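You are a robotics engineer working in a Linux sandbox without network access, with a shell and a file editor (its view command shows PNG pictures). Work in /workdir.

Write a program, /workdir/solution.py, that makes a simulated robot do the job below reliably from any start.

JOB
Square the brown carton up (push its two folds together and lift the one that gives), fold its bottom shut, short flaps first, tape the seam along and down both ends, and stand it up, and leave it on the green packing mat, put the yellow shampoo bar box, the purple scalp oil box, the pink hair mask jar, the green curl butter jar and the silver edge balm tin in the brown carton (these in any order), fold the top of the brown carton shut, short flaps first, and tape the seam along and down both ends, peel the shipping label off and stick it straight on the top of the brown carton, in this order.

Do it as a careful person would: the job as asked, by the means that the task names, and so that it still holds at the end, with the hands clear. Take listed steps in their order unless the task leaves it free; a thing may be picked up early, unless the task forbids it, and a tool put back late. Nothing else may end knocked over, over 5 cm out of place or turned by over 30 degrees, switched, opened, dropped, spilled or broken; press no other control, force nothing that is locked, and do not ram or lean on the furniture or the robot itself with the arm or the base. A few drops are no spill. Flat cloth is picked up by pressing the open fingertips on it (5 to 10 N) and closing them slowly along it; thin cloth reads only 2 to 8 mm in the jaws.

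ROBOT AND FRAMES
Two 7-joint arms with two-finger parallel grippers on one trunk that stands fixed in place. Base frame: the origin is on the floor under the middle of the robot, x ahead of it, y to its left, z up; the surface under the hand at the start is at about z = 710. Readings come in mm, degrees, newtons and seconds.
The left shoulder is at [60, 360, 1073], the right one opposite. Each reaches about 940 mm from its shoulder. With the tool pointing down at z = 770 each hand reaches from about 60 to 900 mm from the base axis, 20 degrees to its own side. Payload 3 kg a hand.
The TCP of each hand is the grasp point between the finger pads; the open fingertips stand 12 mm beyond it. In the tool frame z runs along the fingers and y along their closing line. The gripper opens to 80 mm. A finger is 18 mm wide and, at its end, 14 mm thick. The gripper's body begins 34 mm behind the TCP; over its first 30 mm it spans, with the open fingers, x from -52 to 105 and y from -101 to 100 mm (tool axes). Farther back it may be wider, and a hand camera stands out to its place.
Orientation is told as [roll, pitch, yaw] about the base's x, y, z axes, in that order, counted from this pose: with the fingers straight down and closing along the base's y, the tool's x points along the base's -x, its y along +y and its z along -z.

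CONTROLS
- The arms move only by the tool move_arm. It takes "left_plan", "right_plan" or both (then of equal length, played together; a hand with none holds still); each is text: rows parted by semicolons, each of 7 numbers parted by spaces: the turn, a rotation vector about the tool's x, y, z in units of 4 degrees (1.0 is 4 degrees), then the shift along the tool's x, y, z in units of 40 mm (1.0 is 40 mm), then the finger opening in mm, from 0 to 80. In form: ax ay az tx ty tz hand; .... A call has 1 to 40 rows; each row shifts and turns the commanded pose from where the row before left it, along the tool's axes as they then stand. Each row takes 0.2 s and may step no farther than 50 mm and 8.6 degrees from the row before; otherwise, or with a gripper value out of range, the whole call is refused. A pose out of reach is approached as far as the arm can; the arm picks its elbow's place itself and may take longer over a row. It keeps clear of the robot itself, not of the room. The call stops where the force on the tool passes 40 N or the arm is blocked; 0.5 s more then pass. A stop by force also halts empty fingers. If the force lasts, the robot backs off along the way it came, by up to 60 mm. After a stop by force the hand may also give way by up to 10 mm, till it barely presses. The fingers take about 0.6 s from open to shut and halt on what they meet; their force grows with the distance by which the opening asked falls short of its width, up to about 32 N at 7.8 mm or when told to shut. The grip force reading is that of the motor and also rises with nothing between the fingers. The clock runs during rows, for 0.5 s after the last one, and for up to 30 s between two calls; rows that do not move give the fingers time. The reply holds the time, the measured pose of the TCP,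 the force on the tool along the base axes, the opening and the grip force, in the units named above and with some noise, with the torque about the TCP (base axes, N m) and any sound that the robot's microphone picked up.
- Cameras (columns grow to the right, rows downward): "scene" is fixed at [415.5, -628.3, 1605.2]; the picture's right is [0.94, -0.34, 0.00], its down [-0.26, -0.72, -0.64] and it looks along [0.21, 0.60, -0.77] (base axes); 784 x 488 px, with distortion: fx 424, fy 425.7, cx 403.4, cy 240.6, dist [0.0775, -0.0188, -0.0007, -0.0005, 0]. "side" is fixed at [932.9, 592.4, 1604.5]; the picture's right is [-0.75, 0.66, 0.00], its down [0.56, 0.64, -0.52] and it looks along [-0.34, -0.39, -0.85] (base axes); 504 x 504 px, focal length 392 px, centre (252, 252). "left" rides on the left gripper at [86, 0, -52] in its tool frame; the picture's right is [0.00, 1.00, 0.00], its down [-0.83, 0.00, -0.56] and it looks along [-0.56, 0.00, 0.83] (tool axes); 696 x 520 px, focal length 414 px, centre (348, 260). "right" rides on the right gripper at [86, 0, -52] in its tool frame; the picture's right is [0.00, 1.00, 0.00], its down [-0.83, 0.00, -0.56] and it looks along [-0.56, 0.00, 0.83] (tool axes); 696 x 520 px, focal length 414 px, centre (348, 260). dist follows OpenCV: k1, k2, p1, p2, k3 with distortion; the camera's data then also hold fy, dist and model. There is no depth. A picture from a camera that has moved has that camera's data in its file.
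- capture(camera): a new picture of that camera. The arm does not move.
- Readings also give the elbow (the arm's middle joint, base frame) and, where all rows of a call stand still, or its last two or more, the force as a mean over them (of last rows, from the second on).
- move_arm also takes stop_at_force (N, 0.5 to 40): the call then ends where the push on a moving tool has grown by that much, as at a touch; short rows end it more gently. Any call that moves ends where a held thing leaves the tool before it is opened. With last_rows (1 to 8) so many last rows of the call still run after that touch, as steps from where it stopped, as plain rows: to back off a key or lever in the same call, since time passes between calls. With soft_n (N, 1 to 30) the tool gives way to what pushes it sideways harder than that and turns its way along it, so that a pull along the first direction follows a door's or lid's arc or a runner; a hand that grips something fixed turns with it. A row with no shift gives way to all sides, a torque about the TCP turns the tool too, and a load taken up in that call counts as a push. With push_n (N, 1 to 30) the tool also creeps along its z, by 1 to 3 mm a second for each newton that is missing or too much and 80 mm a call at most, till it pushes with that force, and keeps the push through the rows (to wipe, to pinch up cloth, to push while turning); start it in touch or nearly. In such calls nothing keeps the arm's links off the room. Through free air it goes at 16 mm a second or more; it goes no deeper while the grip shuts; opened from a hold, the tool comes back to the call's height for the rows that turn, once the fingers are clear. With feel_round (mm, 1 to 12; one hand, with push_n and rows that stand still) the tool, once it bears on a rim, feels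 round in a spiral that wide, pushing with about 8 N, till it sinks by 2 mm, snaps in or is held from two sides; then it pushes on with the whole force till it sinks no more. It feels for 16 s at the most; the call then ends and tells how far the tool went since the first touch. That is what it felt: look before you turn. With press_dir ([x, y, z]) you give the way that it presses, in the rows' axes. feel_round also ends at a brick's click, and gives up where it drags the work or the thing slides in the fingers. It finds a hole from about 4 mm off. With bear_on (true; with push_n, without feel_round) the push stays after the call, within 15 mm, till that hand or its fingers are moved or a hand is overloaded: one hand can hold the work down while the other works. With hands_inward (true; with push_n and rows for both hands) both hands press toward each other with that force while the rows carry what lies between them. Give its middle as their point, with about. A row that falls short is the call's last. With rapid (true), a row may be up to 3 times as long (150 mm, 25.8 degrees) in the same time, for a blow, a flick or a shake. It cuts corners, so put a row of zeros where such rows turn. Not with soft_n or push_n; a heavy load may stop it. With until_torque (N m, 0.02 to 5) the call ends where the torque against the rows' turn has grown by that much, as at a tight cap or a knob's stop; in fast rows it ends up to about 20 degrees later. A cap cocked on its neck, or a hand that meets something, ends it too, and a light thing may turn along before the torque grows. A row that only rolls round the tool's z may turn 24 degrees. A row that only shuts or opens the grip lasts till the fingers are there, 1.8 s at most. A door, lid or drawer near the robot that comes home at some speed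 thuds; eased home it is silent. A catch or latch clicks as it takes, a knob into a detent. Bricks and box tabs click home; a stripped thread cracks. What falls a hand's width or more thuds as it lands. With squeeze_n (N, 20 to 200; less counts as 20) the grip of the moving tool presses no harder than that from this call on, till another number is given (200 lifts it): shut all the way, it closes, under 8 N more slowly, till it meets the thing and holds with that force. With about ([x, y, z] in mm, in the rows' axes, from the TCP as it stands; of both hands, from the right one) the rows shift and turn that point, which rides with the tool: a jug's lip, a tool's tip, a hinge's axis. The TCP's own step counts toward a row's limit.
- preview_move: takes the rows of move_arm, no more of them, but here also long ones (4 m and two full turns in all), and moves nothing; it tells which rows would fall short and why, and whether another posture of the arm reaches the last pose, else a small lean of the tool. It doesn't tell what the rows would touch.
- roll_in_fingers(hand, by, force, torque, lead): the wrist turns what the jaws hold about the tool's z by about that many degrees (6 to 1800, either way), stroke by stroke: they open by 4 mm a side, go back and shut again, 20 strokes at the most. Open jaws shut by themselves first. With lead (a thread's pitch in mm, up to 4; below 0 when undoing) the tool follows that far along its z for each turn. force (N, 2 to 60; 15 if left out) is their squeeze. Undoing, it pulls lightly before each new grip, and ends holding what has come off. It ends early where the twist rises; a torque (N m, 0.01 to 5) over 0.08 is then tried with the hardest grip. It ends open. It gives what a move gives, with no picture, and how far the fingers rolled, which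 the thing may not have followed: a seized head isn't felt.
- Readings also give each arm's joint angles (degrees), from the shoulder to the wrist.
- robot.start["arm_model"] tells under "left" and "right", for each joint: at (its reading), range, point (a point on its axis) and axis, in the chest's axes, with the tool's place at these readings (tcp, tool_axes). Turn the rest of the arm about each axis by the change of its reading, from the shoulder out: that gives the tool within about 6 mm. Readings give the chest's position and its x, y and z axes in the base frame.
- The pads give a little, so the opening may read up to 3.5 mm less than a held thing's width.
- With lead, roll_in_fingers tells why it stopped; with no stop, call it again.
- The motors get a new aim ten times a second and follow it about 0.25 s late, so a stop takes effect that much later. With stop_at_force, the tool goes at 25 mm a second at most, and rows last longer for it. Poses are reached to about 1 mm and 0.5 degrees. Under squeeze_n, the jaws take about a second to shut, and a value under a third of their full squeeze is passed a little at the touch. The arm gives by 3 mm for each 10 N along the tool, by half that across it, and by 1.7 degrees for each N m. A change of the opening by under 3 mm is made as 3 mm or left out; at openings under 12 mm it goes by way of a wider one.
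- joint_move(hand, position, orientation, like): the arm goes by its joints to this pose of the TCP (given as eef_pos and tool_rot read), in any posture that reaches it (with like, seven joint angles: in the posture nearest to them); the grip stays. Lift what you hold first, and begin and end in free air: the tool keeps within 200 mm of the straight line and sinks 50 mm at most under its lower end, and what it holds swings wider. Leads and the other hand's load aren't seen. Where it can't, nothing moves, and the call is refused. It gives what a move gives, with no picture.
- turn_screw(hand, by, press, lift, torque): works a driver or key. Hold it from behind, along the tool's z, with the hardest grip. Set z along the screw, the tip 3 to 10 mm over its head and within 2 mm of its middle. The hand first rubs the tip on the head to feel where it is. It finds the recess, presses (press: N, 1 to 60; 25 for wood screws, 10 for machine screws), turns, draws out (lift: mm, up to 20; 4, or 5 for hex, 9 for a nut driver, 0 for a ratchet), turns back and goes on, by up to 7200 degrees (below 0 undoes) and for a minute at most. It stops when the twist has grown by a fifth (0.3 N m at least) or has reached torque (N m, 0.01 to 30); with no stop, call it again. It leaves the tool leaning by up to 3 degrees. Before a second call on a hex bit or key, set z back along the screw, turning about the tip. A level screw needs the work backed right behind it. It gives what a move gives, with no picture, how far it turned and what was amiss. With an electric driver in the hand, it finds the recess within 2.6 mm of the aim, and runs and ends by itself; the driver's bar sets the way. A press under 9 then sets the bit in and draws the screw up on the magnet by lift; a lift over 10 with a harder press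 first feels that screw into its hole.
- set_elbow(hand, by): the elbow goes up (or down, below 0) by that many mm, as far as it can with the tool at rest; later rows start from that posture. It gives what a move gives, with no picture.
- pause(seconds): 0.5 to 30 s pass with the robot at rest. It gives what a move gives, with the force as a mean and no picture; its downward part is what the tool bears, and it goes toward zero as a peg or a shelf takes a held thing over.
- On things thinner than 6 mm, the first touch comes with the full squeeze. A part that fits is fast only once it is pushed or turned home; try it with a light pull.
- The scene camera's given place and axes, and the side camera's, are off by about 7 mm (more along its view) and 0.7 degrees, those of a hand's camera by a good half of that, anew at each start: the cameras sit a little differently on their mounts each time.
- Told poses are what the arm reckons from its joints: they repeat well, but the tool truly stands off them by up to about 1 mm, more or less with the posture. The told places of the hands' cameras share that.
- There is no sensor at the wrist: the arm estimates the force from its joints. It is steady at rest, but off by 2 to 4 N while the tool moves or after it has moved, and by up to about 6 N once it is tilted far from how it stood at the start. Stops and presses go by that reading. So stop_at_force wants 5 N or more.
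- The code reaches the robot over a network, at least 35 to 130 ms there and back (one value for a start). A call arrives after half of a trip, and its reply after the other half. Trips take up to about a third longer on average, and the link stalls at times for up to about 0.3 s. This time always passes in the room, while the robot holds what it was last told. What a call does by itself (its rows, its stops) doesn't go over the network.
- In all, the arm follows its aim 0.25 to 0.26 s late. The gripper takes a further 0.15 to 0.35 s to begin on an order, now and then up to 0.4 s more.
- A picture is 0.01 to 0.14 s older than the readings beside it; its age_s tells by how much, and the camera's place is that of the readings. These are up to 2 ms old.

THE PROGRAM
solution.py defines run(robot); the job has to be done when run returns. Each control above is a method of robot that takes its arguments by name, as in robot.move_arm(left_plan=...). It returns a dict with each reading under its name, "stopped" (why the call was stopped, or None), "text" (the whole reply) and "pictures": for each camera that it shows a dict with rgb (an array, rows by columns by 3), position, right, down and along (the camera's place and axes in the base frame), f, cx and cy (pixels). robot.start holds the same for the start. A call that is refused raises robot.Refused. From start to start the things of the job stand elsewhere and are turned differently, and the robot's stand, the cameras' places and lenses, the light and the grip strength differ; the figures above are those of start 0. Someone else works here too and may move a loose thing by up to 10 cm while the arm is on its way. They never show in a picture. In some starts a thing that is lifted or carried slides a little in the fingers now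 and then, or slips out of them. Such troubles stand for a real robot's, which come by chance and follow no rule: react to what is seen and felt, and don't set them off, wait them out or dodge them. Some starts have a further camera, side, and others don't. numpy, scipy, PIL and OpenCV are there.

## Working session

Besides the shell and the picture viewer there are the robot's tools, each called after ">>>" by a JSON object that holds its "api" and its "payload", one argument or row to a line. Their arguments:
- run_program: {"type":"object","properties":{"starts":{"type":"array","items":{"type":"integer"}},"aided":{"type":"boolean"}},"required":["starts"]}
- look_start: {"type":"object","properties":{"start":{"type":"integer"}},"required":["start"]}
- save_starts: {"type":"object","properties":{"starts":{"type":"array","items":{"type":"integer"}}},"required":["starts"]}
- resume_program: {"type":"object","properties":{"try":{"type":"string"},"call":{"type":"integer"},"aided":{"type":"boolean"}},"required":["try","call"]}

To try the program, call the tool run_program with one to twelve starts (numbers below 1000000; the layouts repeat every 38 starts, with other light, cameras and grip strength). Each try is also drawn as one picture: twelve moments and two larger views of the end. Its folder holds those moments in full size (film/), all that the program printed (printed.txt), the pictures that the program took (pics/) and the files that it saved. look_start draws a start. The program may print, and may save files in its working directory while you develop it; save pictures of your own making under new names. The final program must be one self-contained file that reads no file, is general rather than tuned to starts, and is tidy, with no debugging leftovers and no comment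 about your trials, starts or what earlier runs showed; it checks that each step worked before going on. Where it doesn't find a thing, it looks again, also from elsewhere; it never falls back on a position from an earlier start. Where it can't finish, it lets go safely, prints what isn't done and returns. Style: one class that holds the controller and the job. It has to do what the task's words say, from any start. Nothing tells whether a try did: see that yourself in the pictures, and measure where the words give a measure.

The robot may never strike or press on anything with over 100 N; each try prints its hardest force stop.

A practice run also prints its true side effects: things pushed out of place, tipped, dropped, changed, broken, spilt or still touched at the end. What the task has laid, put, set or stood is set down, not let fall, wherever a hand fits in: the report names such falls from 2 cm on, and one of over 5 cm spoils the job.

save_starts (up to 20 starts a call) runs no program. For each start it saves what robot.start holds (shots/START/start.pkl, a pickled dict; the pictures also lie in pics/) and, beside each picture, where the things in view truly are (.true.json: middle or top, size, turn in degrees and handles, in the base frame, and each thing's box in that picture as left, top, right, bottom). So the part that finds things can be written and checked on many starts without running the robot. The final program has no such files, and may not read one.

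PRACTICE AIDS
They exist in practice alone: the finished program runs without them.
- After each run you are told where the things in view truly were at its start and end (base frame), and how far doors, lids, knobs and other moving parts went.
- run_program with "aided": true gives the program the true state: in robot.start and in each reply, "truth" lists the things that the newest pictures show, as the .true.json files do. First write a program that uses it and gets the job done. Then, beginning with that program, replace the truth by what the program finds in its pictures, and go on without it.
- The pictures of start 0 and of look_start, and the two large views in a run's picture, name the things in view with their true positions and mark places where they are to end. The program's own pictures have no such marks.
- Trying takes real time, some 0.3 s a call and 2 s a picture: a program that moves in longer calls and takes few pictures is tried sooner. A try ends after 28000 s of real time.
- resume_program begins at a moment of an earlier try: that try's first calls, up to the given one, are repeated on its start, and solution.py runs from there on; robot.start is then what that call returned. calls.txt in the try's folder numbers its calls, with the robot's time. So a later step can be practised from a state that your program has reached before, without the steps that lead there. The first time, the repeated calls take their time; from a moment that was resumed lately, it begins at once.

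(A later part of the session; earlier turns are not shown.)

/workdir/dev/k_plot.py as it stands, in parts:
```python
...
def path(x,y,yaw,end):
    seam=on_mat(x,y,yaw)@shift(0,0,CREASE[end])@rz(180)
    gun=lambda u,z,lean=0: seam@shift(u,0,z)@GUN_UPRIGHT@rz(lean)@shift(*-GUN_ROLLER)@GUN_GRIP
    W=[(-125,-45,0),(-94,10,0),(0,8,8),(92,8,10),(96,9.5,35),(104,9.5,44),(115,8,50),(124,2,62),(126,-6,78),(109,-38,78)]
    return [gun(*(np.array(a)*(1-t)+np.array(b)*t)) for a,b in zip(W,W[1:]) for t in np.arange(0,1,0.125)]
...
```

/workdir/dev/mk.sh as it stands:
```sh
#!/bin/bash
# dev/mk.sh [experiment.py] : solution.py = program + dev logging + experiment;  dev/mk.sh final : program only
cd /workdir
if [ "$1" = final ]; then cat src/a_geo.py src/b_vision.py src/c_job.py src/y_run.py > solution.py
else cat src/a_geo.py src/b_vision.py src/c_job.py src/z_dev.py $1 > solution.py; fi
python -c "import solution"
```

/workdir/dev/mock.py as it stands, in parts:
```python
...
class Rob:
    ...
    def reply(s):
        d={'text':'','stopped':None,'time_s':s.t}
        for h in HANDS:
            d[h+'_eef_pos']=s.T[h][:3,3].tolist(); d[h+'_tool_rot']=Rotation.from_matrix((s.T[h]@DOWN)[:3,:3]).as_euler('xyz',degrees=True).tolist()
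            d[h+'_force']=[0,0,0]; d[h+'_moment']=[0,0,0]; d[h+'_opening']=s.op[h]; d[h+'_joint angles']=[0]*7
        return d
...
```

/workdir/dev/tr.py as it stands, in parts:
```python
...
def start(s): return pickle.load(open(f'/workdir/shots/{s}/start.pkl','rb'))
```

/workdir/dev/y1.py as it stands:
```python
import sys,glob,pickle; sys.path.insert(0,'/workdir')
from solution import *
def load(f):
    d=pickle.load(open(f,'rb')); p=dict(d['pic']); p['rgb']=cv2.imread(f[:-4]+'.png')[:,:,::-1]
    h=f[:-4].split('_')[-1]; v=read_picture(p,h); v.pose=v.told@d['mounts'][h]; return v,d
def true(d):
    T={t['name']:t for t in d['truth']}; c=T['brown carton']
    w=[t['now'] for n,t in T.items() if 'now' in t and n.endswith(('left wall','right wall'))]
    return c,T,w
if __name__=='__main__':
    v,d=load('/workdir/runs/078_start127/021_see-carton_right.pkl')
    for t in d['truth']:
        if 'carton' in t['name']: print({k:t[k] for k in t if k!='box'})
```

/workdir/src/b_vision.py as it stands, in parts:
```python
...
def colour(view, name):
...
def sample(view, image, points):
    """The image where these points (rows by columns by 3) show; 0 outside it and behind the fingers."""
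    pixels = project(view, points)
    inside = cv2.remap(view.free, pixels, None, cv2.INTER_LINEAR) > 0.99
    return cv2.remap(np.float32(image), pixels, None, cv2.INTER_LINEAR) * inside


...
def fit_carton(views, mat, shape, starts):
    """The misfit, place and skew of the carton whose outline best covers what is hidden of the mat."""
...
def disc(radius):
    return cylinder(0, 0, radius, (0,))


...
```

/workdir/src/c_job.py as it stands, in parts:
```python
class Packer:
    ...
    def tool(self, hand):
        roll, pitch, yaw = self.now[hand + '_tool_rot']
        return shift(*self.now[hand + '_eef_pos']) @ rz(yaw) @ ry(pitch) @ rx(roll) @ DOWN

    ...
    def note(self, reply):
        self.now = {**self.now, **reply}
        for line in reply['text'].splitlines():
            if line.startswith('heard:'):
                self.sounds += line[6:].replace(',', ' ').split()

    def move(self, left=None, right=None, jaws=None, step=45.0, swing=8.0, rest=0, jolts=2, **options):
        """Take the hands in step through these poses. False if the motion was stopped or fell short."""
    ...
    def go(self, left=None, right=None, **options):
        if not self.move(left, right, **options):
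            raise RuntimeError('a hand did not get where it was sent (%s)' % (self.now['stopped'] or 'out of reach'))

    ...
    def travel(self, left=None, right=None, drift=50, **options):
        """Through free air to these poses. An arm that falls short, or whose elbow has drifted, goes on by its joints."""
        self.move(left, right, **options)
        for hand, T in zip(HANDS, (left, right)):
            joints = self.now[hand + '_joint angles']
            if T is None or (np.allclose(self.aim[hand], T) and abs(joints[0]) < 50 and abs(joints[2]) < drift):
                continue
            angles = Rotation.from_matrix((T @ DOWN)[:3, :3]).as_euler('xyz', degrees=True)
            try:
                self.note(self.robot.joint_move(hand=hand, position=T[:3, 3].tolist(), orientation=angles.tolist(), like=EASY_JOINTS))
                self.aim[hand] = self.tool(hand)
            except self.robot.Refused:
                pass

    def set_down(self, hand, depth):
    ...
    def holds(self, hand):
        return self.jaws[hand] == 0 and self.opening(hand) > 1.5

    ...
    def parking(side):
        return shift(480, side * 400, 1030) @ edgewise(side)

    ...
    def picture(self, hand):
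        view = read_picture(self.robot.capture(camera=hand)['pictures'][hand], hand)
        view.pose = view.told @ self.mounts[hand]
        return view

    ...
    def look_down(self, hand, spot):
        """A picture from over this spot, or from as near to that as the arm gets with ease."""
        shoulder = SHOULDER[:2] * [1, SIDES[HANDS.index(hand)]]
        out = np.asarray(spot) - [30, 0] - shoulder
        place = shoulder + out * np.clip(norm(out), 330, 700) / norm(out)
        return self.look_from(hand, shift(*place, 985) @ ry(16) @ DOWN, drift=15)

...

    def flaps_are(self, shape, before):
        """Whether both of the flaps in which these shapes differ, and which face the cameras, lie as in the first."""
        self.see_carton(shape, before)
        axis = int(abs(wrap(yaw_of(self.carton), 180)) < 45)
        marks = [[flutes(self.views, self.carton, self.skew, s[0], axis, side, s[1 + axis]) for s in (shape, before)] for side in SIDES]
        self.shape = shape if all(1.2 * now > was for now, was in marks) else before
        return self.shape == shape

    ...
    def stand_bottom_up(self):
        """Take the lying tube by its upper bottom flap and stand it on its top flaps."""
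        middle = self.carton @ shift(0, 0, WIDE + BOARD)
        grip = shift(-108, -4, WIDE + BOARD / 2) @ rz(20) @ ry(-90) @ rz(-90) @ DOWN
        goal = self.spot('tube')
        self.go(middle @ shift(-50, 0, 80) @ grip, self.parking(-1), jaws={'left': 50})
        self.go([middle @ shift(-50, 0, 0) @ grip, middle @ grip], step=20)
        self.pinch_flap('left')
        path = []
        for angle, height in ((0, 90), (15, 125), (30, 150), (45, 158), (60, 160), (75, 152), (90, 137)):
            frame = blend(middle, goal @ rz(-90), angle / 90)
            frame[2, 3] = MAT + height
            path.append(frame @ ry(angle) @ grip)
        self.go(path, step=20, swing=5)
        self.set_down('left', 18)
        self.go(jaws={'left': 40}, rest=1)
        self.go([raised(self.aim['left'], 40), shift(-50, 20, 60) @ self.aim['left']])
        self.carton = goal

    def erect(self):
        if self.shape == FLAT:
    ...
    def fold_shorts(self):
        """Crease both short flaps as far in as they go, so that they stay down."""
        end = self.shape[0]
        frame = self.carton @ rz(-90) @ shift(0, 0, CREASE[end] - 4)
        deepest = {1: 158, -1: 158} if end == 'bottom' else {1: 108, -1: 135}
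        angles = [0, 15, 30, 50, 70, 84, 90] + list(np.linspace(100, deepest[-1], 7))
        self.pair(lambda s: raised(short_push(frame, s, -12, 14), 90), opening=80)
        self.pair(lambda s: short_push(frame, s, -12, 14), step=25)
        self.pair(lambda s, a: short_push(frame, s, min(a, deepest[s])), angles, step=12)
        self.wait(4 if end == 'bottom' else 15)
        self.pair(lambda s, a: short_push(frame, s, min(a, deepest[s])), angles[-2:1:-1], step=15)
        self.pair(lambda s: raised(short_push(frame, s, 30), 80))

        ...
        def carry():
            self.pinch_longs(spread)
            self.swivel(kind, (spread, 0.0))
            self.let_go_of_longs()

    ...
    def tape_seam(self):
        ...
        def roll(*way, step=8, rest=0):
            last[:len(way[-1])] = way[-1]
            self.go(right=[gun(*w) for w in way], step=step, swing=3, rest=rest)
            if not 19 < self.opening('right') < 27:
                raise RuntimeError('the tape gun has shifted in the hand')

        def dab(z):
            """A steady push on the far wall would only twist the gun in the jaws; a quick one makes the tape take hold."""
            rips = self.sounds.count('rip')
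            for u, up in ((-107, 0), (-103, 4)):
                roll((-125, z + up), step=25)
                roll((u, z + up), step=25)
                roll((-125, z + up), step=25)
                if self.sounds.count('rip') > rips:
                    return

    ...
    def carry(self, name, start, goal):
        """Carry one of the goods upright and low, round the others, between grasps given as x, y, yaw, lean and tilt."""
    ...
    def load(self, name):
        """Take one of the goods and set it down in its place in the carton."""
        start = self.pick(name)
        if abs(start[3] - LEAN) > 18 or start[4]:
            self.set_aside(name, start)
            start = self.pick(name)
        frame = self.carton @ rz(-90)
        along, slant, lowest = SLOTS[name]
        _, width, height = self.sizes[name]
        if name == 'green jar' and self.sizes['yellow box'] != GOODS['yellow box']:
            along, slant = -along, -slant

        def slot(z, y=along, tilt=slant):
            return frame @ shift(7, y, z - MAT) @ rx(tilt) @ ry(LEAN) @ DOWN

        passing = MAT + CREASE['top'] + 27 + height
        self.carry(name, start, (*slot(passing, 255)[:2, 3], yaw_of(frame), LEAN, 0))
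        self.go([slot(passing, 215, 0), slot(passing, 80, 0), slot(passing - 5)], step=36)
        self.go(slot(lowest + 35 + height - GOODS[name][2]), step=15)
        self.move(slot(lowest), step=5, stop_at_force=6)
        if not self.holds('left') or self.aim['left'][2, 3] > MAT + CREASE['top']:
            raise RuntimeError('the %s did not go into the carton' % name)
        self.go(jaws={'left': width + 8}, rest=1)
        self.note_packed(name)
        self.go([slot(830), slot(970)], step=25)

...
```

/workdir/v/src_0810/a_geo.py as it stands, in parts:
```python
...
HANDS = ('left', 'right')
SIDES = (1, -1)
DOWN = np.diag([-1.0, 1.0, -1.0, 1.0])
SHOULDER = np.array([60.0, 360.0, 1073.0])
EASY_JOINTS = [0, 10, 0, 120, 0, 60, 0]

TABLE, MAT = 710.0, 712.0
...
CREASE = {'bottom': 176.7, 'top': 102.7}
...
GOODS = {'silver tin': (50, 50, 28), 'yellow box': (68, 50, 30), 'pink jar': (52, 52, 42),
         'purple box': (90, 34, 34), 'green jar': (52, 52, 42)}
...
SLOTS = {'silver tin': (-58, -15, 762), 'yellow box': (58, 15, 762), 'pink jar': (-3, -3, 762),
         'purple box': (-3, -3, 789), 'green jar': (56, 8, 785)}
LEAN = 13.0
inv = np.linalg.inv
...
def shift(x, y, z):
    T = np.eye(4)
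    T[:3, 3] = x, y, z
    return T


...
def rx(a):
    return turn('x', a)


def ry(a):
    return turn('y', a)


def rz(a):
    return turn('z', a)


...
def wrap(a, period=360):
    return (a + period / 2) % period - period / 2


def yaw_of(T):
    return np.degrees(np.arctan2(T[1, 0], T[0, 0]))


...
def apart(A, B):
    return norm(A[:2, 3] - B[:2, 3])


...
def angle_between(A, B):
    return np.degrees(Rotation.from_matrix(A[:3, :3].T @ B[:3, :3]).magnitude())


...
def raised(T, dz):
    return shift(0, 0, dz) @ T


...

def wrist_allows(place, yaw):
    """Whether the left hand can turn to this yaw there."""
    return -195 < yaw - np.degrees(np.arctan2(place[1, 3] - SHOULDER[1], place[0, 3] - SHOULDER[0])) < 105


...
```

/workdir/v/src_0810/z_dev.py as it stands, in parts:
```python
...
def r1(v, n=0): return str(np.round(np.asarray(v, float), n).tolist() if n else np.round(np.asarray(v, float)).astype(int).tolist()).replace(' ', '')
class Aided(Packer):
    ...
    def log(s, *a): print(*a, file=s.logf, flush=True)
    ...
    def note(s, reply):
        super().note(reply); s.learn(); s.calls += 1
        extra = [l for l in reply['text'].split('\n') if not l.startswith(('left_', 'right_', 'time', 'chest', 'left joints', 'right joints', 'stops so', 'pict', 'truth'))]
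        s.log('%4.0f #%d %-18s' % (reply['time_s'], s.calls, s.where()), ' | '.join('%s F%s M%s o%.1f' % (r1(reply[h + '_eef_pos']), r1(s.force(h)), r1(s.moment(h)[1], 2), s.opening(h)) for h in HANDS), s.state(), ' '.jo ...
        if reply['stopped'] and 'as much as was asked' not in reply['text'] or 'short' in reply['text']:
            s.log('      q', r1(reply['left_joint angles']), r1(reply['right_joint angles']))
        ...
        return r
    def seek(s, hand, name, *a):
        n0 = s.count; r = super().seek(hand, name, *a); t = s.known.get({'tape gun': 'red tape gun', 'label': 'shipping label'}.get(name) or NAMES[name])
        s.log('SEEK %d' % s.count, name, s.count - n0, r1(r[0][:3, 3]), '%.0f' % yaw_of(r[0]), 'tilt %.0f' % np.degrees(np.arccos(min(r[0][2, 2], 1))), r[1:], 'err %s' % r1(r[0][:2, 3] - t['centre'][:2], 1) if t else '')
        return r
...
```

```bash
cd /workdir && for d in runs/084_*; do echo -n "${d##*/} "; awk '{ if ($4=="joint_move") printf "%d@%d:%.1f ", $1, $2, $2-p; p=$2 } END {print ""}' $d/calls.txt; done; awk '$1>=80 && $1<=104' runs/084_start148/log.txt | cut -c1-150; head -3 runs/084_start148/calls.txt; ls runs/084_start148 | grep -v "pkl\|png"
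```

```text
084_start131 244@475:1.9 275@534:1.1 332@653:1.2 357@693:1.7 447@873:3.1 
084_start132 99@186:1.4 209@400:1.3 246@470:1.2 263@499:0.8 446@872:4.2 450@877:1.8 
084_start134 199@387:1.6 281@543:2.8 350@691:1.5 354@697:1.8 469@918:1.7 
084_start137 177@348:1.6 187@366:1.0 191@372:2.2 224@411:1.0 227@413:1.0 341@643:1.2 345@648:1.7 
084_start140 51@96:1.2 61@118:0.8 71@135:1.2 81@152:0.7 104@187:1.4 213@402:1.5 252@470:0.9 270@500:1.1 378@711:1.6 461@880:4.0 465@885:1.7 
084_start142 51@98:1.3 61@120:0.9 71@135:1.1 81@152:0.8 167@322:1.3 182@349:0.8 192@367:0.8 196@373:2.1 233@441:1.1 407@794:1.9 411@800:1.8 
084_start146 51@99:5.8 140@269:1.4 201@383:1.3 206@389:0.9 209@395:1.2 259@486:1.3 290@546:1.4 349@671:1.2 400@775:2.6 405@784:1.5 432@842:2.3 436@847:1.5 
084_start147 90@177:1.8 207@403:1.4 260@502:1.2 469@922:3.1 515@1016:1.9 542@1052:0.8 591@1116:0.9 608@1135:0.8 
084_start148 53@104:5.0 61@117:0.9 71@137:3.0 213@418:1.3 218@424:1.1 221@427:0.8 237@459:1.4 399@794:1.4 423@849:0.9 427@855:2.2 454@917:1.8 458@923:1.8 
084_start149 88@173:1.4 203@398:1.0 236@461:1.3 325@647:1.2 409@824:1.5 410@826:2.2 414@832:1.8 418@837:0.9 
084_start150 190@374:1.3 373@733:1.9 402@794:2.3 406@801:2.5 
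084_start151 90@173:1.3 196@389:1.4 243@468:1.1 332@652:1.5 423@841:5.2 427@847:2.1 
  82 #45 stand_bottom_up:1046 [453,-9,947] F[-1,3,-1] M-0.47 o49.9 | [481,-399,1031] F[0,0,2] M-0.04 o79.4 C[610,4,714] y-88 t0 lw=87 rw=87 
  84 #46 stand_bottom_up:1047 [503,-6,866] F[-2,3,-1] M-0.46 o49.9 | [481,-399,1031] F[-1,1,1] M0.13 o79.4 C[610,4,714] y-88 t0 lw=87 rw=87 
  86 #47 pinch_flap:1037    [503,-6,867] F[-2,3,0] M-0.58 o3.3 | [481,-399,1031] F[-1,1,1] M0.13 o79.4 C[610,4,714] y-88 t0 lw=87 rw=87 
  92 #48 stand_bottom_up:1054 [677,56,956] F[0,2,-1] M-0.15 o3.3 | [481,-399,1031] F[0,1,0] M0.17 o79.4 C[527,62,843] y-90 t87 bbf=-2 lw=86 rw=86 
  94 #49 set_down:769       [678,56,947] F[0,1,1] M-0.13 o3.3 | [481,-399,1031] F[0,0,0] M0.25 o79.4 C[524,63,840] y-90 t90 lw=86 rw=86 stopped in row
  95 #50 stand_bottom_up:1056 [678,56,947] F[0,1,1] M-0.11 o40.3 | [481,-399,1031] F[0,0,0] M0.25 o79.4 C[524,62,838] y-90 t90 lw=86 rw=86 
  96 #51 stand_bottom_up:1057 [628,76,1006] F[0,0,0] M-0.08 o40.3 | [481,-399,1031] F[0,0,1] M0.06 o79.4 C[524,62,838] y-90 t90 lw=86 rw=86 
  99 #52 step_back:821      [568,296,1029] F[0,-2,0] M-0.09 o80.1 | [570,-175,1031] F[2,0,1] M0.3 o79.4 C[524,62,838] y-90 t90 lw=86 rw=86 
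 104 #53 step_back:821      [570,295,1030] F[-1,-2,0] M-0.19 o80.1 | [570,-175,1031] F[1,-2,1] M0.07 o79.4 C[520,173,838] y-110 t90 lw=85 
1 2.4 s move_arm
2 2.5 s capture
3 4.9 s move_arm
calls.txt
film
log.txt
pics
printed.txt
solution.py
```

```bash
cd /workdir && python - <<'E'
s=open('src/c_job.py').read()
def rep(old,new):
    global s
    assert s.count(old)==1,(s.count(old),old)
    s=s.replace(old,new)
rep("""            angles = Rotation.from_matrix((T @ DOWN)[:3, :3]).as_euler('xyz', degrees=True)
            try:
                self.note(self.robot.joint_move(hand=hand, position=T[:3, 3].tolist(), orientation=angles.tolist(), like=EASY_JOINTS))
                self.aim[hand] = self.tool(hand)
            except self.robot.Refused:
                pass
""","""            angles = Rotation.from_matrix((T @ DOWN)[:3, :3]).as_euler('xyz', degrees=True).tolist()
            bearing = bearing_of(hand, T @ shift(0, 0, -207))
            upright = [bearing, 15, 0, 110, 0, 55, float(np.clip(wrap(bearing - angles[2]), -150, 150))]
            with contextlib.suppress(self.robot.Refused):
                self.note(self.robot.joint_move(hand=hand, position=T[:3, 3].tolist(), orientation=angles, like=upright))
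                self.aim[hand] = self.tool(hand)
""")
rep("""        self.go([raised(self.aim['left'], 40), shift(-50, 20, 60) @ self.aim['left']])
        self.carton = goal
""","""        self.go([raised(self.aim['left'], 40), shift(-50, 20, 60) @ self.aim['left']])
        self.carton = goal
        self.travel(shift(-30, 90, 70) @ self.parking(1))
""")
rep("""            for u, up in ((-107, 0), (-103, 4)):
                roll((-125, z + up), step=25)
                roll((u, z + up), step=25)
                roll((-125, z + up), step=25)
""","""            for u, up in ((-107, 0), (-103, 4), (-98, 2)):
                for along in (-125, u, -125):
                    roll((along, z + up), step=30)
""")
rep("""        frame = self.carton @ rz(-90)
        along, slant, lowest = SLOTS[name]
        _, width, height = self.sizes[name]
""","""        along, slant, lowest = SLOTS[name]
        _, width, height = self.sizes[name]
""")
rep("""            return frame @ shift(7, y, z - MAT) @ rx(tilt) @ ry(LEAN) @ DOWN
""","""            return self.carton @ rz(-90) @ shift(7, y, z - MAT) @ rx(tilt) @ ry(LEAN) @ DOWN
""")
rep("""        self.carry(name, start, (*slot(passing, 255)[:2, 3], yaw_of(frame), LEAN, 0))
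        self.go([slot(passing, 215, 0), slot(passing, 80, 0), slot(passing - 5)], step=36)
        self.go(slot(lowest + 35 + height - GOODS[name][2]), step=15)
        self.move(slot(lowest), step=5, stop_at_force=6)
        if not self.holds('left') or self.aim['left'][2, 3] > MAT + CREASE['top']:
""","""        expected = lowest + height - GOODS[name][2]
        self.carry(name, start, (*slot(passing, 255)[:2, 3], yaw_of(self.carton) - 90, LEAN, 0))
        self.follow_carton()
        self.go([slot(passing, 215, 0), slot(passing, 80, 0), slot(passing - 5)], step=36)
        self.go(slot(expected + 35), step=15)
        self.move(slot(lowest), step=5, stop_at_force=6)
        if not self.holds('left') or self.aim['left'][2, 3] > expected + 28:
""")
rep("""    def flaps_are(self, shape, before):""","""    def follow_carton(self):
        \"\"\"Note how far the carton has moved since it was last seen, by the right camera, which still faces it.\"\"\"
        was, now = (fit_carton([view], self.mat, self.shape, [self.carton]) for view in (self.views[1], self.picture('right')))
        if now[0] > was[0] + 0.03:
            raise RuntimeError('the carton is no longer where it was')
        if apart(now[1], was[1]) > 3 or angle_between(now[1], was[1]) > 2:
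            self.carton = now[1] @ inv(was[1]) @ self.carton

    def flaps_are(self, shape, before):""")
rep("""        shoulder = SHOULDER[:2] * [1, SIDES[HANDS.index(hand)]]
""","""        shoulder = shoulder_of(hand)
""")
open('src/c_job.py','w').write(s)
s=open('src/a_geo.py').read()
rep("""EASY_JOINTS = [0, 10, 0, 120, 0, 60, 0]
""","")
rep("""def wrist_allows(place, yaw):
    \"\"\"Whether the left hand can turn to this yaw there.\"\"\"
    return -195 < yaw - np.degrees(np.arctan2(place[1, 3] - SHOULDER[1], place[0, 3] - SHOULDER[0])) < 105
""","""def shoulder_of(hand):
    return SHOULDER[:2] * [1, SIDES[HANDS.index(hand)]]


def bearing_of(hand, place):
    x, y = place[:2, 3] - shoulder_of(hand)
    return float(np.degrees(np.arctan2(y, x)))


def wrist_allows(place, yaw):
    \"\"\"Whether the left hand can turn to this yaw there.\"\"\"
    return -195 < yaw - bearing_of('left', place) < 105
""")
open('src/a_geo.py','w').write(s)
s=open('src/z_dev.py').read()
rep("""        if reply['stopped'] and 'as much""","""        if sys._getframe(1).f_code.co_name == 'travel': s.log('      JM', s.was, '->', r1(reply['left_joint angles']), r1(reply['right_joint angles']), '%.1f' % (reply['time_s'] - s.t0))
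        s.was = r1(reply['left_joint angles']) + r1(reply['right_joint angles']); s.t0 = reply['time_s']
        if reply['stopped'] and 'as much""")
rep("""    def seek(s, hand""","""    def follow_carton(s):
        old = s.carton; super().follow_carton(); s.log('FOLLOW', r1((s.carton - old)[:2, 3], 1), '%.1f' % wrap(yaw_of(s.carton) - yaw_of(old)))
    def seek(s, hand""")
open('src/z_dev.py','w').write(s)
E
dev/mk.sh; python - <<'E'
import pickle
d=pickle.load(open('/workdir/shots/0/start.pkl','rb'))
print([j['range'] for j in d['arm_model']['left']['joints']] if 'joints' in d['arm_model']['left'] else d['arm_model']['left'].keys())
E
cat dev/y5.py; grep -h "MOVED\|TROUBLE" runs/084_start{131,132,140,146,147}/log.txt | grep -v "73[346]\] 0\|77[04]\] 0" | cut -c1-130
```

```text
dict_keys(['at', 'range', 'point', 'axis', 'slides', 'tcp', 'tool_axes'])
import sys; sys.path.insert(0,'/workdir/dev')
from y1 import *
NM={'silver edge balm tin':'silver tin','pink hair mask jar':'pink jar','green curl butter jar':'green jar'}
def cases(pats=('083_*','082_start14[02]')):
    for pat in pats:
      for f in sorted(glob.glob('/workdir/runs/%s/*_left.pkl'%pat)):
        if 'survey' in f or 'see-carton' in f or 'is-packed' in f: continue
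        d=pickle.load(open(f,'rb'))
        yield f,d
if __name__=='__main__':
    out=[]; seen={}
    for f,d in cases(('083_*',)):
        v=None
        for t in d['truth']:
            if t['name'] not in NM or t['tilt']<45 or t['centre'][2]<700: continue
            v=v or load(f)[0]
            p=project(v,np.array([t['centre']]))[0].astype(int)
            if not(150<p[0]<546 and 60<p[1]<400): continue
            key=(f.split('/')[-2],t['name'],tuple(np.round(np.array(t['centre'][:2])/20)))
            if key in seen: continue
            seen[key]=1
            im=cv2.copyMakeBorder(cv2.imread(f[:-4]+'.png'),60,60,60,60,0)[p[1]:p[1]+120,p[0]:p[0]+120]
            im=cv2.resize(im,None,fx=1.5,fy=1.5); cv2.putText(im,'%s %s t%d y%d'%(key[0][9:],f.split('/')[-1][:3],t['tilt'],t['yaw']),(2,12),0,0.42,(255,255,0)); out.append(im)
    out+=[np.zeros((180,180,3),np.uint8)]*(-len(out)%7)
    cv2.imwrite('/tmp/m.png',np.vstack([np.hstack(out[i:i+7]) for i in range(0,len(out),7)]))
MOVED yellow shampoo bar box [840,340,725] [674,230,726] 2
TROUBLE a hand did not get where it was sent (stopped in row 19 (left hand): the held thing left the tool; the commanded pose is n
TROUBLE a hand did not get where it was sent (stopped in row 1 (right hand): the held thing left the tool; the commanded pose is n
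MOVED pink hair mask jar [417,226,731] [432,249,731] 0
MOVED pink hair mask jar [432,249,731] [462,299,731] 0
TROUBLE the hand missed the pink jar [('load', 1467), ('pick', 1446)]
TROUBLE a hand did not get where it was sent (stopped in row 3 (right hand): the held thing left the tool; the commanded pose is n
TROUBLE a hand did not get where it was sent (stopped in row 12 (right hand): the held thing left the tool; the commanded pose is 
TROUBLE a hand did not get where it was sent (stopped in row 9 (left hand): the held thing left the tool; the commanded pose is no
MOVED pink hair mask jar [660,46,742] [660,45,737] 0
MOVED purple scalp oil box [854,391,727] [656,418,727] 0
TROUBLE a hand did not get where it was sent (stopped in row 19 (left hand): the held thing left the tool; the commanded pose is n
MOVED yellow shampoo bar box [678,326,725] [640,333,725] 0
MOVED yellow shampoo bar box [640,333,725] [609,338,725] 0
TROUBLE a hand did not get where it was sent (stopped in row 3 (left hand): the force on the tool changed by as much as was asked;
MOVED pink hair mask jar [601,-60,742] [599,-61,737] 0
MOVED yellow shampoo bar box [570,358,725] [560,384,725] 0
MOVED yellow shampoo bar box [560,384,725] [537,444,725] 0
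TROUBLE the hand missed the yellow box [('load', 1467), ('pick', 1446)]
MOVED pink hair mask jar [608,-9,742] [608,-10,737] 0
MOVED pink hair mask jar [610,-6,736] [626,-24,737] 0
TROUBLE the label is nowhere to be seen [('stick_label', 1550), ('peel_label', 1534), ('see_label', 942)]
TROUBLE the label is nowhere to be seen [('stick_label', 1550), ('peel_label', 1534), ('see_label', 942)]
```

```bash
cd /workdir && python dev/y5.py && cp /tmp/m.png v/m.png && cat dev/x4.py && python - <<'E'
import pickle
d=pickle.load(open('/workdir/shots/0/start.pkl','rb')); print(d['arm_model']['left']['range'])
E
```

```text
def run(robot):
    b = Aided(robot)
    b.survey(); b.step_back(); b.travel(right=b.parking(-1))
    rng = np.random.default_rng(int(abs(b.mat[0] * 1000)))
    for s in b.beside_mat(1, 330)[:3]: b.look_down('left', s)
    for rnd in range(3):
        for k, name in enumerate(rng.permutation(['silver tin', 'pink jar', 'green jar'])):
            b.shot('scene', 'where'); t = b.known[NAMES[name]]; c = np.array(t['centre'])
            if not 330 < norm(c[:2] - SHOULDER[:2]) < 720 or c[2] < 715 or c[1] < -50: continue
            try:
                yaw = 0 if rnd == 0 or abs(t['tilt'] - 90) > 20 else wrap(t['yaw'] + 90 * rng.integers(2), 180)
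                grip = grasp(shift(c[0], c[1], max(c[2] + 8, 738)), yaw, -15, 0)
                b.go([b.midway(yaw), raised(grip, 120), raised(grip, 50)], jaws={'left': 80}); b.go(grip, step=15, stop_at_force=10)
                b.go(jaws={'left': 0}, rest=1); b.go(raised(grip, 150))
                P = shift(rng.uniform(660, 740), b.mat[1] + (150, 280, 410)[k] + rng.uniform(-20, 20), 0)
                z = 835 + 25 * rng.random()
                b.go([grasp(raised(P, 900), 0, 10, 0), grasp(raised(P, z), 0, 72 + 10 * rng.random(), 0)])
                b.go(jaws={'left': 80}, rest=2); b.go(raised(b.aim['left'], 100)); b.travel(b.midway(0))
            except RuntimeError as e:
                b.log('TROUBLE', e); b.jaws['left'] = 80; b.draw_clear()
        b.wait(5)
        for s in ((700, 330), (600, 180), (560, 400), (790, 250)): b.look_down('left', (s[0], b.mat[1] + s[1]))
        print(rnd, [(n[:2], r1(b.known[NAMES[n]]['centre']), b.known[NAMES[n]]['tilt']) for n in ('silver tin', 'pink jar', 'green jar')])
[[-164.0, 164.0], [-99.0, 99.0], [-164.0, 164.0], [6.0, 174.0], [-164.0, 164.0], [-33.0, 179.0], [-209.0, 119.0]]
```

View /workdir/v/m.png

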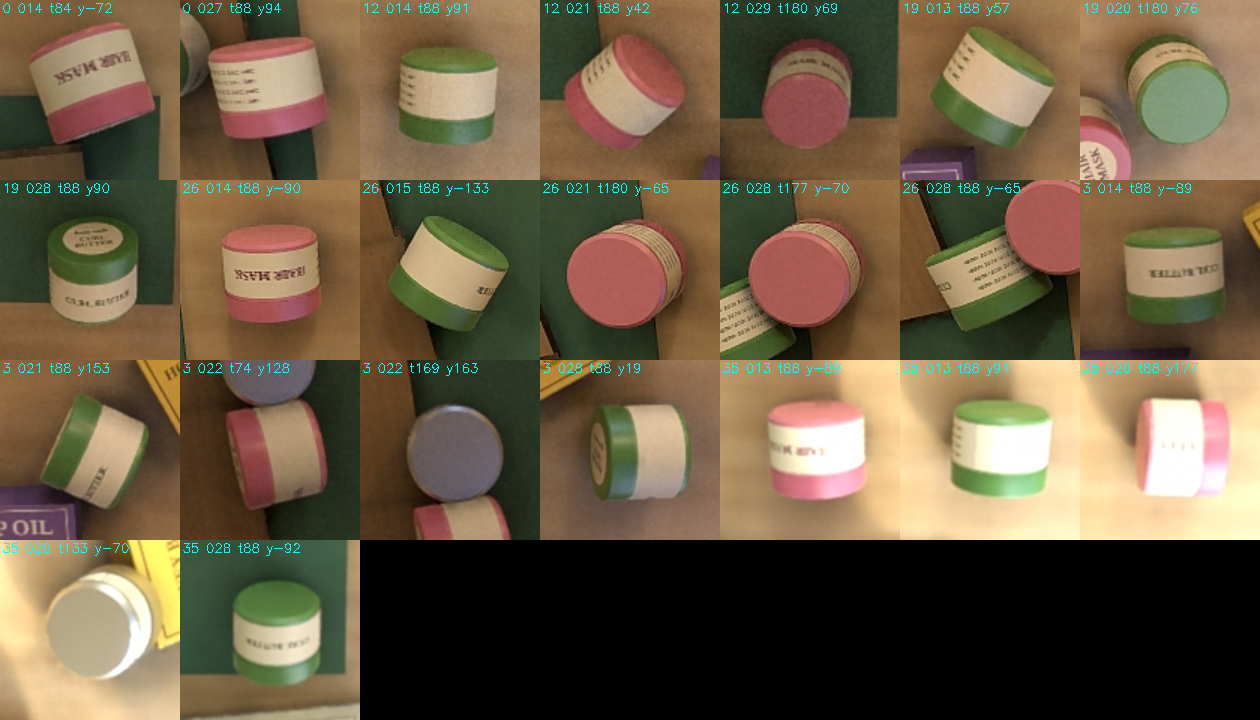

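```bash
cd /workdir && python - <<'E'
s=open('src/c_job.py').read()
s=s.replace("float(np.clip(wrap(bearing - angles[2]), -150, 150))]","wrap(bearing - angles[2] + 45) - 45]")
open('src/c_job.py','w').write(s)
import pickle
d=pickle.load(open('/workdir/shots/0/start.pkl','rb')); print(d['arm_model']['right']['range'][6])
E
dev/mk.sh; cat > dev/z6.py <<'E'
import sys; sys.path.insert(0,'/workdir/dev')
from y5 import *
fs=sorted(glob.glob('runs/08[24]_*/04[0-4]_seek_left.pkl'))
seen=set()
for f in fs:
    k=f.split('/')[1][4:]
    if k in seen: continue
    v,d=load(f); T={t['name']:t for t in d['truth']}; g=T.get('green curl butter jar')
    if not g: continue
    c=np.array(g['centre']); pts=(disc(22)+[c[0],c[1],752])[None]
    w,t=sample(v,v.warmth,pts)[0],sample(v,v.tint,pts)[0]
    if not w.all(): continue
    seen.add(k)
    m=(colour(v,'green')>0)
    wood=(v.warmth>0.1)&(v.warmth<1.1)&(np.abs(v.tint-0.15)<0.15)
    pts=(disc(15.5)+[c[0],c[1],752])[None]
    print(k,'jar w%.2f t%.2f'%(np.median(w),np.median(t)),'mat n%d w%.2f t%.2f s90 %.2f'%(m.sum(),np.median(v.warmth[m]),np.median(v.tint[m]),np.percentile((v.tint+v.warmth)[m],90)),'wood %.2f'%np.median(v.warmth[wood]),'cream w%.2f t%.2f'%(np.median(sample(v,v.warmth,pts)),np.median(sample(v,v.tint,pts))))
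E
python dev/z6.py
```

```text
[-209.0, 119.0]
start131 jar w0.54 t0.95 mat n78910 w0.23 t0.65 s90 0.98 wood 0.73 cream w0.44 t0.09
start133 jar w0.19 t0.72 mat n35602 w0.05 t0.64 s90 0.77 wood 0.55 cream w0.16 t0.16
start134 jar w0.34 t0.91 mat n41354 w0.07 t0.62 s90 0.75 wood 0.62 cream w0.29 t0.11
start137 jar w0.06 t0.61 mat n49899 w-0.01 t0.64 s90 0.84 wood 0.47 cream w0.13 t0.12
start138 jar w0.40 t0.91 mat n40941 w0.10 t0.62 s90 0.86 wood 0.68 cream w0.34 t0.11
start139 jar w0.15 t0.96 mat n51898 w-0.11 t0.62 s90 0.66 wood 0.47 cream w0.11 t0.09
start140 jar w0.21 t0.93 mat n31869 w-0.07 t0.64 s90 0.70 wood 0.50 cream w0.19 t0.14
start142 jar w-0.11 t0.51 mat n40510 w0.01 t0.62 s90 0.90 wood 0.62 cream w0.11 t0.08
start143 jar w0.34 t0.96 mat n29315 w0.09 t0.65 s90 0.83 wood 0.64 cream w0.28 t0.09
start145 jar w-0.06 t0.63 mat n30648 w-0.05 t0.65 s90 0.68 wood 0.52 cream w0.13 t0.13
start132 jar w0.27 t0.96 mat n62036 w0.02 t0.66 s90 0.98 wood 0.44 cream w0.21 t0.10
start146 jar w0.18 t0.98 mat n40219 w-0.03 t0.62 s90 0.81 wood 0.42 cream w0.13 t0.09
start147 jar w0.01 t0.49 mat n36661 w-0.01 t0.62 s90 0.69 wood 0.49 cream w0.09 t0.15
start148 jar w0.34 t0.82 mat n66208 w0.11 t0.67 s90 0.98 wood 0.52 cream w0.31 t0.12
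start149 jar w0.31 t0.89 mat n56633 w0.15 t0.64 s90 0.93 wood 0.69 cream w0.34 t0.12
start150 jar w0.34 t0.96 mat n63678 w0.11 t0.68 s90 1.18 wood 0.63 cream w0.30 t0.11
start151 jar w0.46 t0.99 mat n79111 w0.11 t0.64 s90 0.86 wood 0.62 cream w0.36 t0.09
```

```bash
cd /workdir && ls && wc -l src/*.py && cat dev/mk.sh && cat src/a_geo.py
```

```text
dev
pics
runs
shots
solution.py
src
start0
v
  216 src/a_geo.py
  430 src/b_vision.py
 1010 src/c_job.py
    4 src/y_run.py
   74 src/z_dev.py
 1734 total
#!/bin/bash
# dev/mk.sh [experiment.py] : solution.py = program + dev logging + experiment;  dev/mk.sh final : program only
cd /workdir
if [ "$1" = final ]; then cat src/a_geo.py src/b_vision.py src/c_job.py src/y_run.py > solution.py
else cat src/a_geo.py src/b_vision.py src/c_job.py src/z_dev.py $1 > solution.py; fi
python -c "import solution"
"""Erect, fill, tape and label a carton with two arms. Lengths are in mm, angles in degrees, forces in N."""
import contextlib
import itertools
import re
from types import SimpleNamespace

import cv2
import numpy as np
from scipy import ndimage
from scipy.optimize import least_squares
from scipy.spatial.transform import Rotation

HANDS = ('left', 'right')
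SIDES = (1, -1)
DOWN = np.diag([-1.0, 1.0, -1.0, 1.0])
SHOULDER = np.array([60.0, 360.0, 1073.0])

TABLE, MAT = 710.0, 712.0
MAT_HALF = np.array([145.0, 200.0])

# The carton between its creases: half length, half width, wall height, flap length and board thickness.
LONG, WIDE, WALL, FLAP, BOARD = 105.0, 75.0, 101.0, 75.0, 3.5
FLAT_HALF = np.array([WALL / 2 + FLAP, LONG + WIDE])
FLUTE_PITCH = 7.6
# Height of the upper long creases over the mat, by which end is up.
CREASE = {'bottom': 176.7, 'top': 102.7}

# Its shapes: the end that is up, and how far its short and its long flaps are folded in.
FLAT, LYING = 'flat', 'lying'
TUBE, BOTTOM_SHORTS, BOTTOM_ROOF, BOTTOM_SHUT = (('bottom', *a) for a in ((0, 0), (90, 0), (90, 52), (90, 90)))
UPRIGHT, SPREAD, OPEN_WIDE, TOP_SHORTS, TOP_ROOF, TOP_SHUT = (
    ('top', *a) for a in ((0, 0), (4, -12), (-82, -12), (62, -10), (90, 52), (90, 90)))

# Length, width (across the jaws) and height.
GOODS = {'silver tin': (50, 50, 28), 'yellow box': (68, 50, 30), 'pink jar': (52, 52, 42),
         'purple box': (90, 34, 34), 'green jar': (52, 52, 42)}
# Place along the carton, sideways tilt of the hand, and lowest height of the TCP.
SLOTS = {'silver tin': (-58, -15, 762), 'yellow box': (58, 15, 762), 'pink jar': (-3, -3, 762),
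         'purple box': (-3, -3, 789), 'green jar': (56, 8, 785)}
LEAN = 13.0

inv = np.linalg.inv
norm = np.linalg.norm


def shift(x, y, z):
    T = np.eye(4)
    T[:3, 3] = x, y, z
    return T


def turn(axis, degrees):
    T = np.eye(4)
    T[:3, :3] = Rotation.from_euler(axis, degrees, degrees=True).as_matrix()
    return T


def rx(a):
    return turn('x', a)


def ry(a):
    return turn('y', a)


def rz(a):
    return turn('z', a)


def sind(a):
    return np.sin(np.radians(a))


def cosd(a):
    return np.cos(np.radians(a))


def wrap(a, period=360):
    return (a + period / 2) % period - period / 2


def yaw_of(T):
    return np.degrees(np.arctan2(T[1, 0], T[0, 0]))


def facing(T, yaw):
    """This place of a thing with two like ends, or that place turned round: whichever is nearer to this yaw."""
    return T if abs(wrap(yaw_of(T) - yaw)) <= 90 else T @ rz(180)


def apart(A, B):
    return norm(A[:2, 3] - B[:2, 3])


def on_mat(x, y, yaw=0.0):
    return shift(x, y, MAT) @ rz(yaw)


def apply(T, points):
    return np.asarray(points, float) @ T[:3, :3].T + T[:3, 3]


def angle_between(A, B):
    return np.degrees(Rotation.from_matrix(A[:3, :3].T @ B[:3, :3]).magnitude())


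def blend(A, B, t):
    T = shift(*(A[:3, 3] * (1 - t) + B[:3, 3] * t))
    T[:3, :3] = A[:3, :3] @ Rotation.from_rotvec(t * Rotation.from_matrix(A[:3, :3].T @ B[:3, :3]).as_rotvec()).as_matrix()
    return T


def raised(T, dz):
    return shift(0, 0, dz) @ T


def edgewise(side, tilt=0.0):
    """Fingers side by side along x, camera outward, the hand leaning toward its own side."""
    return rx(-side * tilt) @ rz(-side * 90) @ DOWN


def touch(point, normal, R):
    """The pose with orientation R whose leading fingertip edge lies on a surface at this point."""
    corner = min((R[:3, :3] @ [x, 0, 12] for x in (-9, 9)), key=lambda c: c @ normal)
    return shift(*(np.asarray(point, float) - corner)) @ R


def outer_face(frame, side, half, angle, radius, tilt, gap=0.0, along=0.0):
    """Fingertips on the outside of a flap that hinges at y = side * half and is folded in by this angle."""
    normal = np.array([0, cosd(angle), sind(angle)])
    point = np.array([along, half - radius * sind(angle), radius * cosd(angle)]) + (BOARD + gap) * normal
    return frame @ rz(90 - 90 * side) @ touch(point, normal, edgewise(1, tilt))


def inner_face(frame, side, angle, gap=0.0, radius=55.0):
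    """Fingertips on the inside of a short flap that is bent outward by this angle."""
    normal = np.array([0, -cosd(angle), sind(angle)])
    point = np.array([0, LONG + radius * sind(angle), radius * cosd(angle)]) + gap * normal
    return frame @ rz(90 - 90 * side) @ touch(point, normal, edgewise(1, max(angle - 90, 0) / 3))


def short_push(frame, side, angle, gap=0.0, radius=42.0):
    """One finger on a short flap, the other outside the wall, so that the flap can go deep into the carton."""
    y = LONG - radius * sind(angle) + (BOARD + gap) * cosd(angle)
    z = radius * cosd(angle) + (BOARD + gap) * sind(angle)
    return frame @ shift(22, side * y, z) @ rx(-side * 5) @ shift(0, side * (54 if angle < 85 else 42), 12) @ DOWN


def long_pinch(frame, side, height=62.0, spread=0.0):
    """The jaws over a long flap that is bent outward by spread."""
    return frame @ rz(90 - 90 * side) @ shift(-55, WIDE + BOARD / 2, 0) @ rx(-spread) @ shift(0, 0, height) @ DOWN


def lower_tip(frame, x, z, opening=0.0, slope=70.0):
    """The right hand sloping down along the frame's x, with the tip of its lower finger at this place."""
    return frame @ shift(x, 0, z) @ ry(slope - 90) @ shift(opening / 2, 0, 12) @ edgewise(-1)


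def grasp(place, yaw, lean, tilt):
    return shift(*place[:3, 3]) @ rz(yaw) @ ry(lean) @ rx(tilt) @ DOWN


def shoulder_of(hand):
    return SHOULDER[:2] * [1, SIDES[HANDS.index(hand)]]


def bearing_of(hand, place):
    x, y = place[:2, 3] - shoulder_of(hand)
    return float(np.degrees(np.arctan2(y, x)))


def wrist_allows(place, yaw):
    """Whether the left hand can turn to this yaw there."""
    return -195 < yaw - bearing_of('left', place) < 105


def arm_spheres(T, opening=80):
    """Rough balls (x, y, z, radius) around the left hand, its wrist and its forearm; None when out of reach."""
    hand = [(0, s * (opening / 2 + y), z, r) for s in SIDES for y, z, r in ((7, 4, 9), (8, -9, 10), (12, -22, 12))]
    hand += [(0, y, z, 22) for y in np.linspace(-81, 81, 7) for z in (-54, -92)]
    hand += [(-38, 0, -63, 18), (93, 0, -66, 21), (55, 0, -85, 14), (0, 0, -135, 46), (0, 0, -175, 48), (0, 0, -215, 52)]
    hand = np.array(hand, float)
    axis = T[:3, 2]
    wrist = T[:3, 3] - 207 * axis
    out = wrist - SHOULDER
    out -= axis * (out @ axis)
    joint = wrist - 88 * out / norm(out)
    line = joint - SHOULDER
    reach = norm(line)
    if not 260 < reach < 716:
        return None
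    line /= reach
    up = np.array([0, 0, 1.0]) - line * line[2]
    ahead = (reach ** 2 + 327 ** 2 - 393 ** 2) / (2 * reach)
    elbow = SHOULDER + ahead * line + np.sqrt(327 ** 2 - ahead ** 2) * up / norm(up)
    if (joint - elbow) @ axis < -0.35 * 393:
        return None
    arm = [np.r_[joint + t * (elbow - joint), 64] for t in (0, 0.2, 0.4, 0.6)] + [np.r_[(joint + wrist) / 2, 56]]
    return np.vstack([np.c_[apply(T, hand[:, :3]), hand[:, 3]], arm])


def clearance(spheres, frame, half):
    """Least distance from the balls to the box with this middle and these half sizes."""
    d = np.abs(apply(inv(frame), spheres[:, :3])) - half
    return (norm(np.maximum(d, 0), axis=1) + np.minimum(d.max(1), 0) - spheres[:, 3]).min()


# The tape gun in its own frame (lying, x from the handle to the roller), and that frame when it stands on its roller.
# The hand leans back until the handle lies against its camera, so that the gun cannot droop in the jaws.
GUN_HANDLE = shift(-39, -17, 0)
GUN_GRIP = GUN_HANDLE @ DOWN @ ry(-17.5)
GUN_ROLLER = np.array([142.0, -52.0, 0.0])
GUN_UPRIGHT = np.array([[0, -1, 0, 0], [0, 0, 1, 0], [-1, 0, 0, 0], [0, 0, 0, 1.0]])

FEEDER_MIDDLE = np.array([26.0, 0.0])
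FEEDER_TOP = 785.0
```

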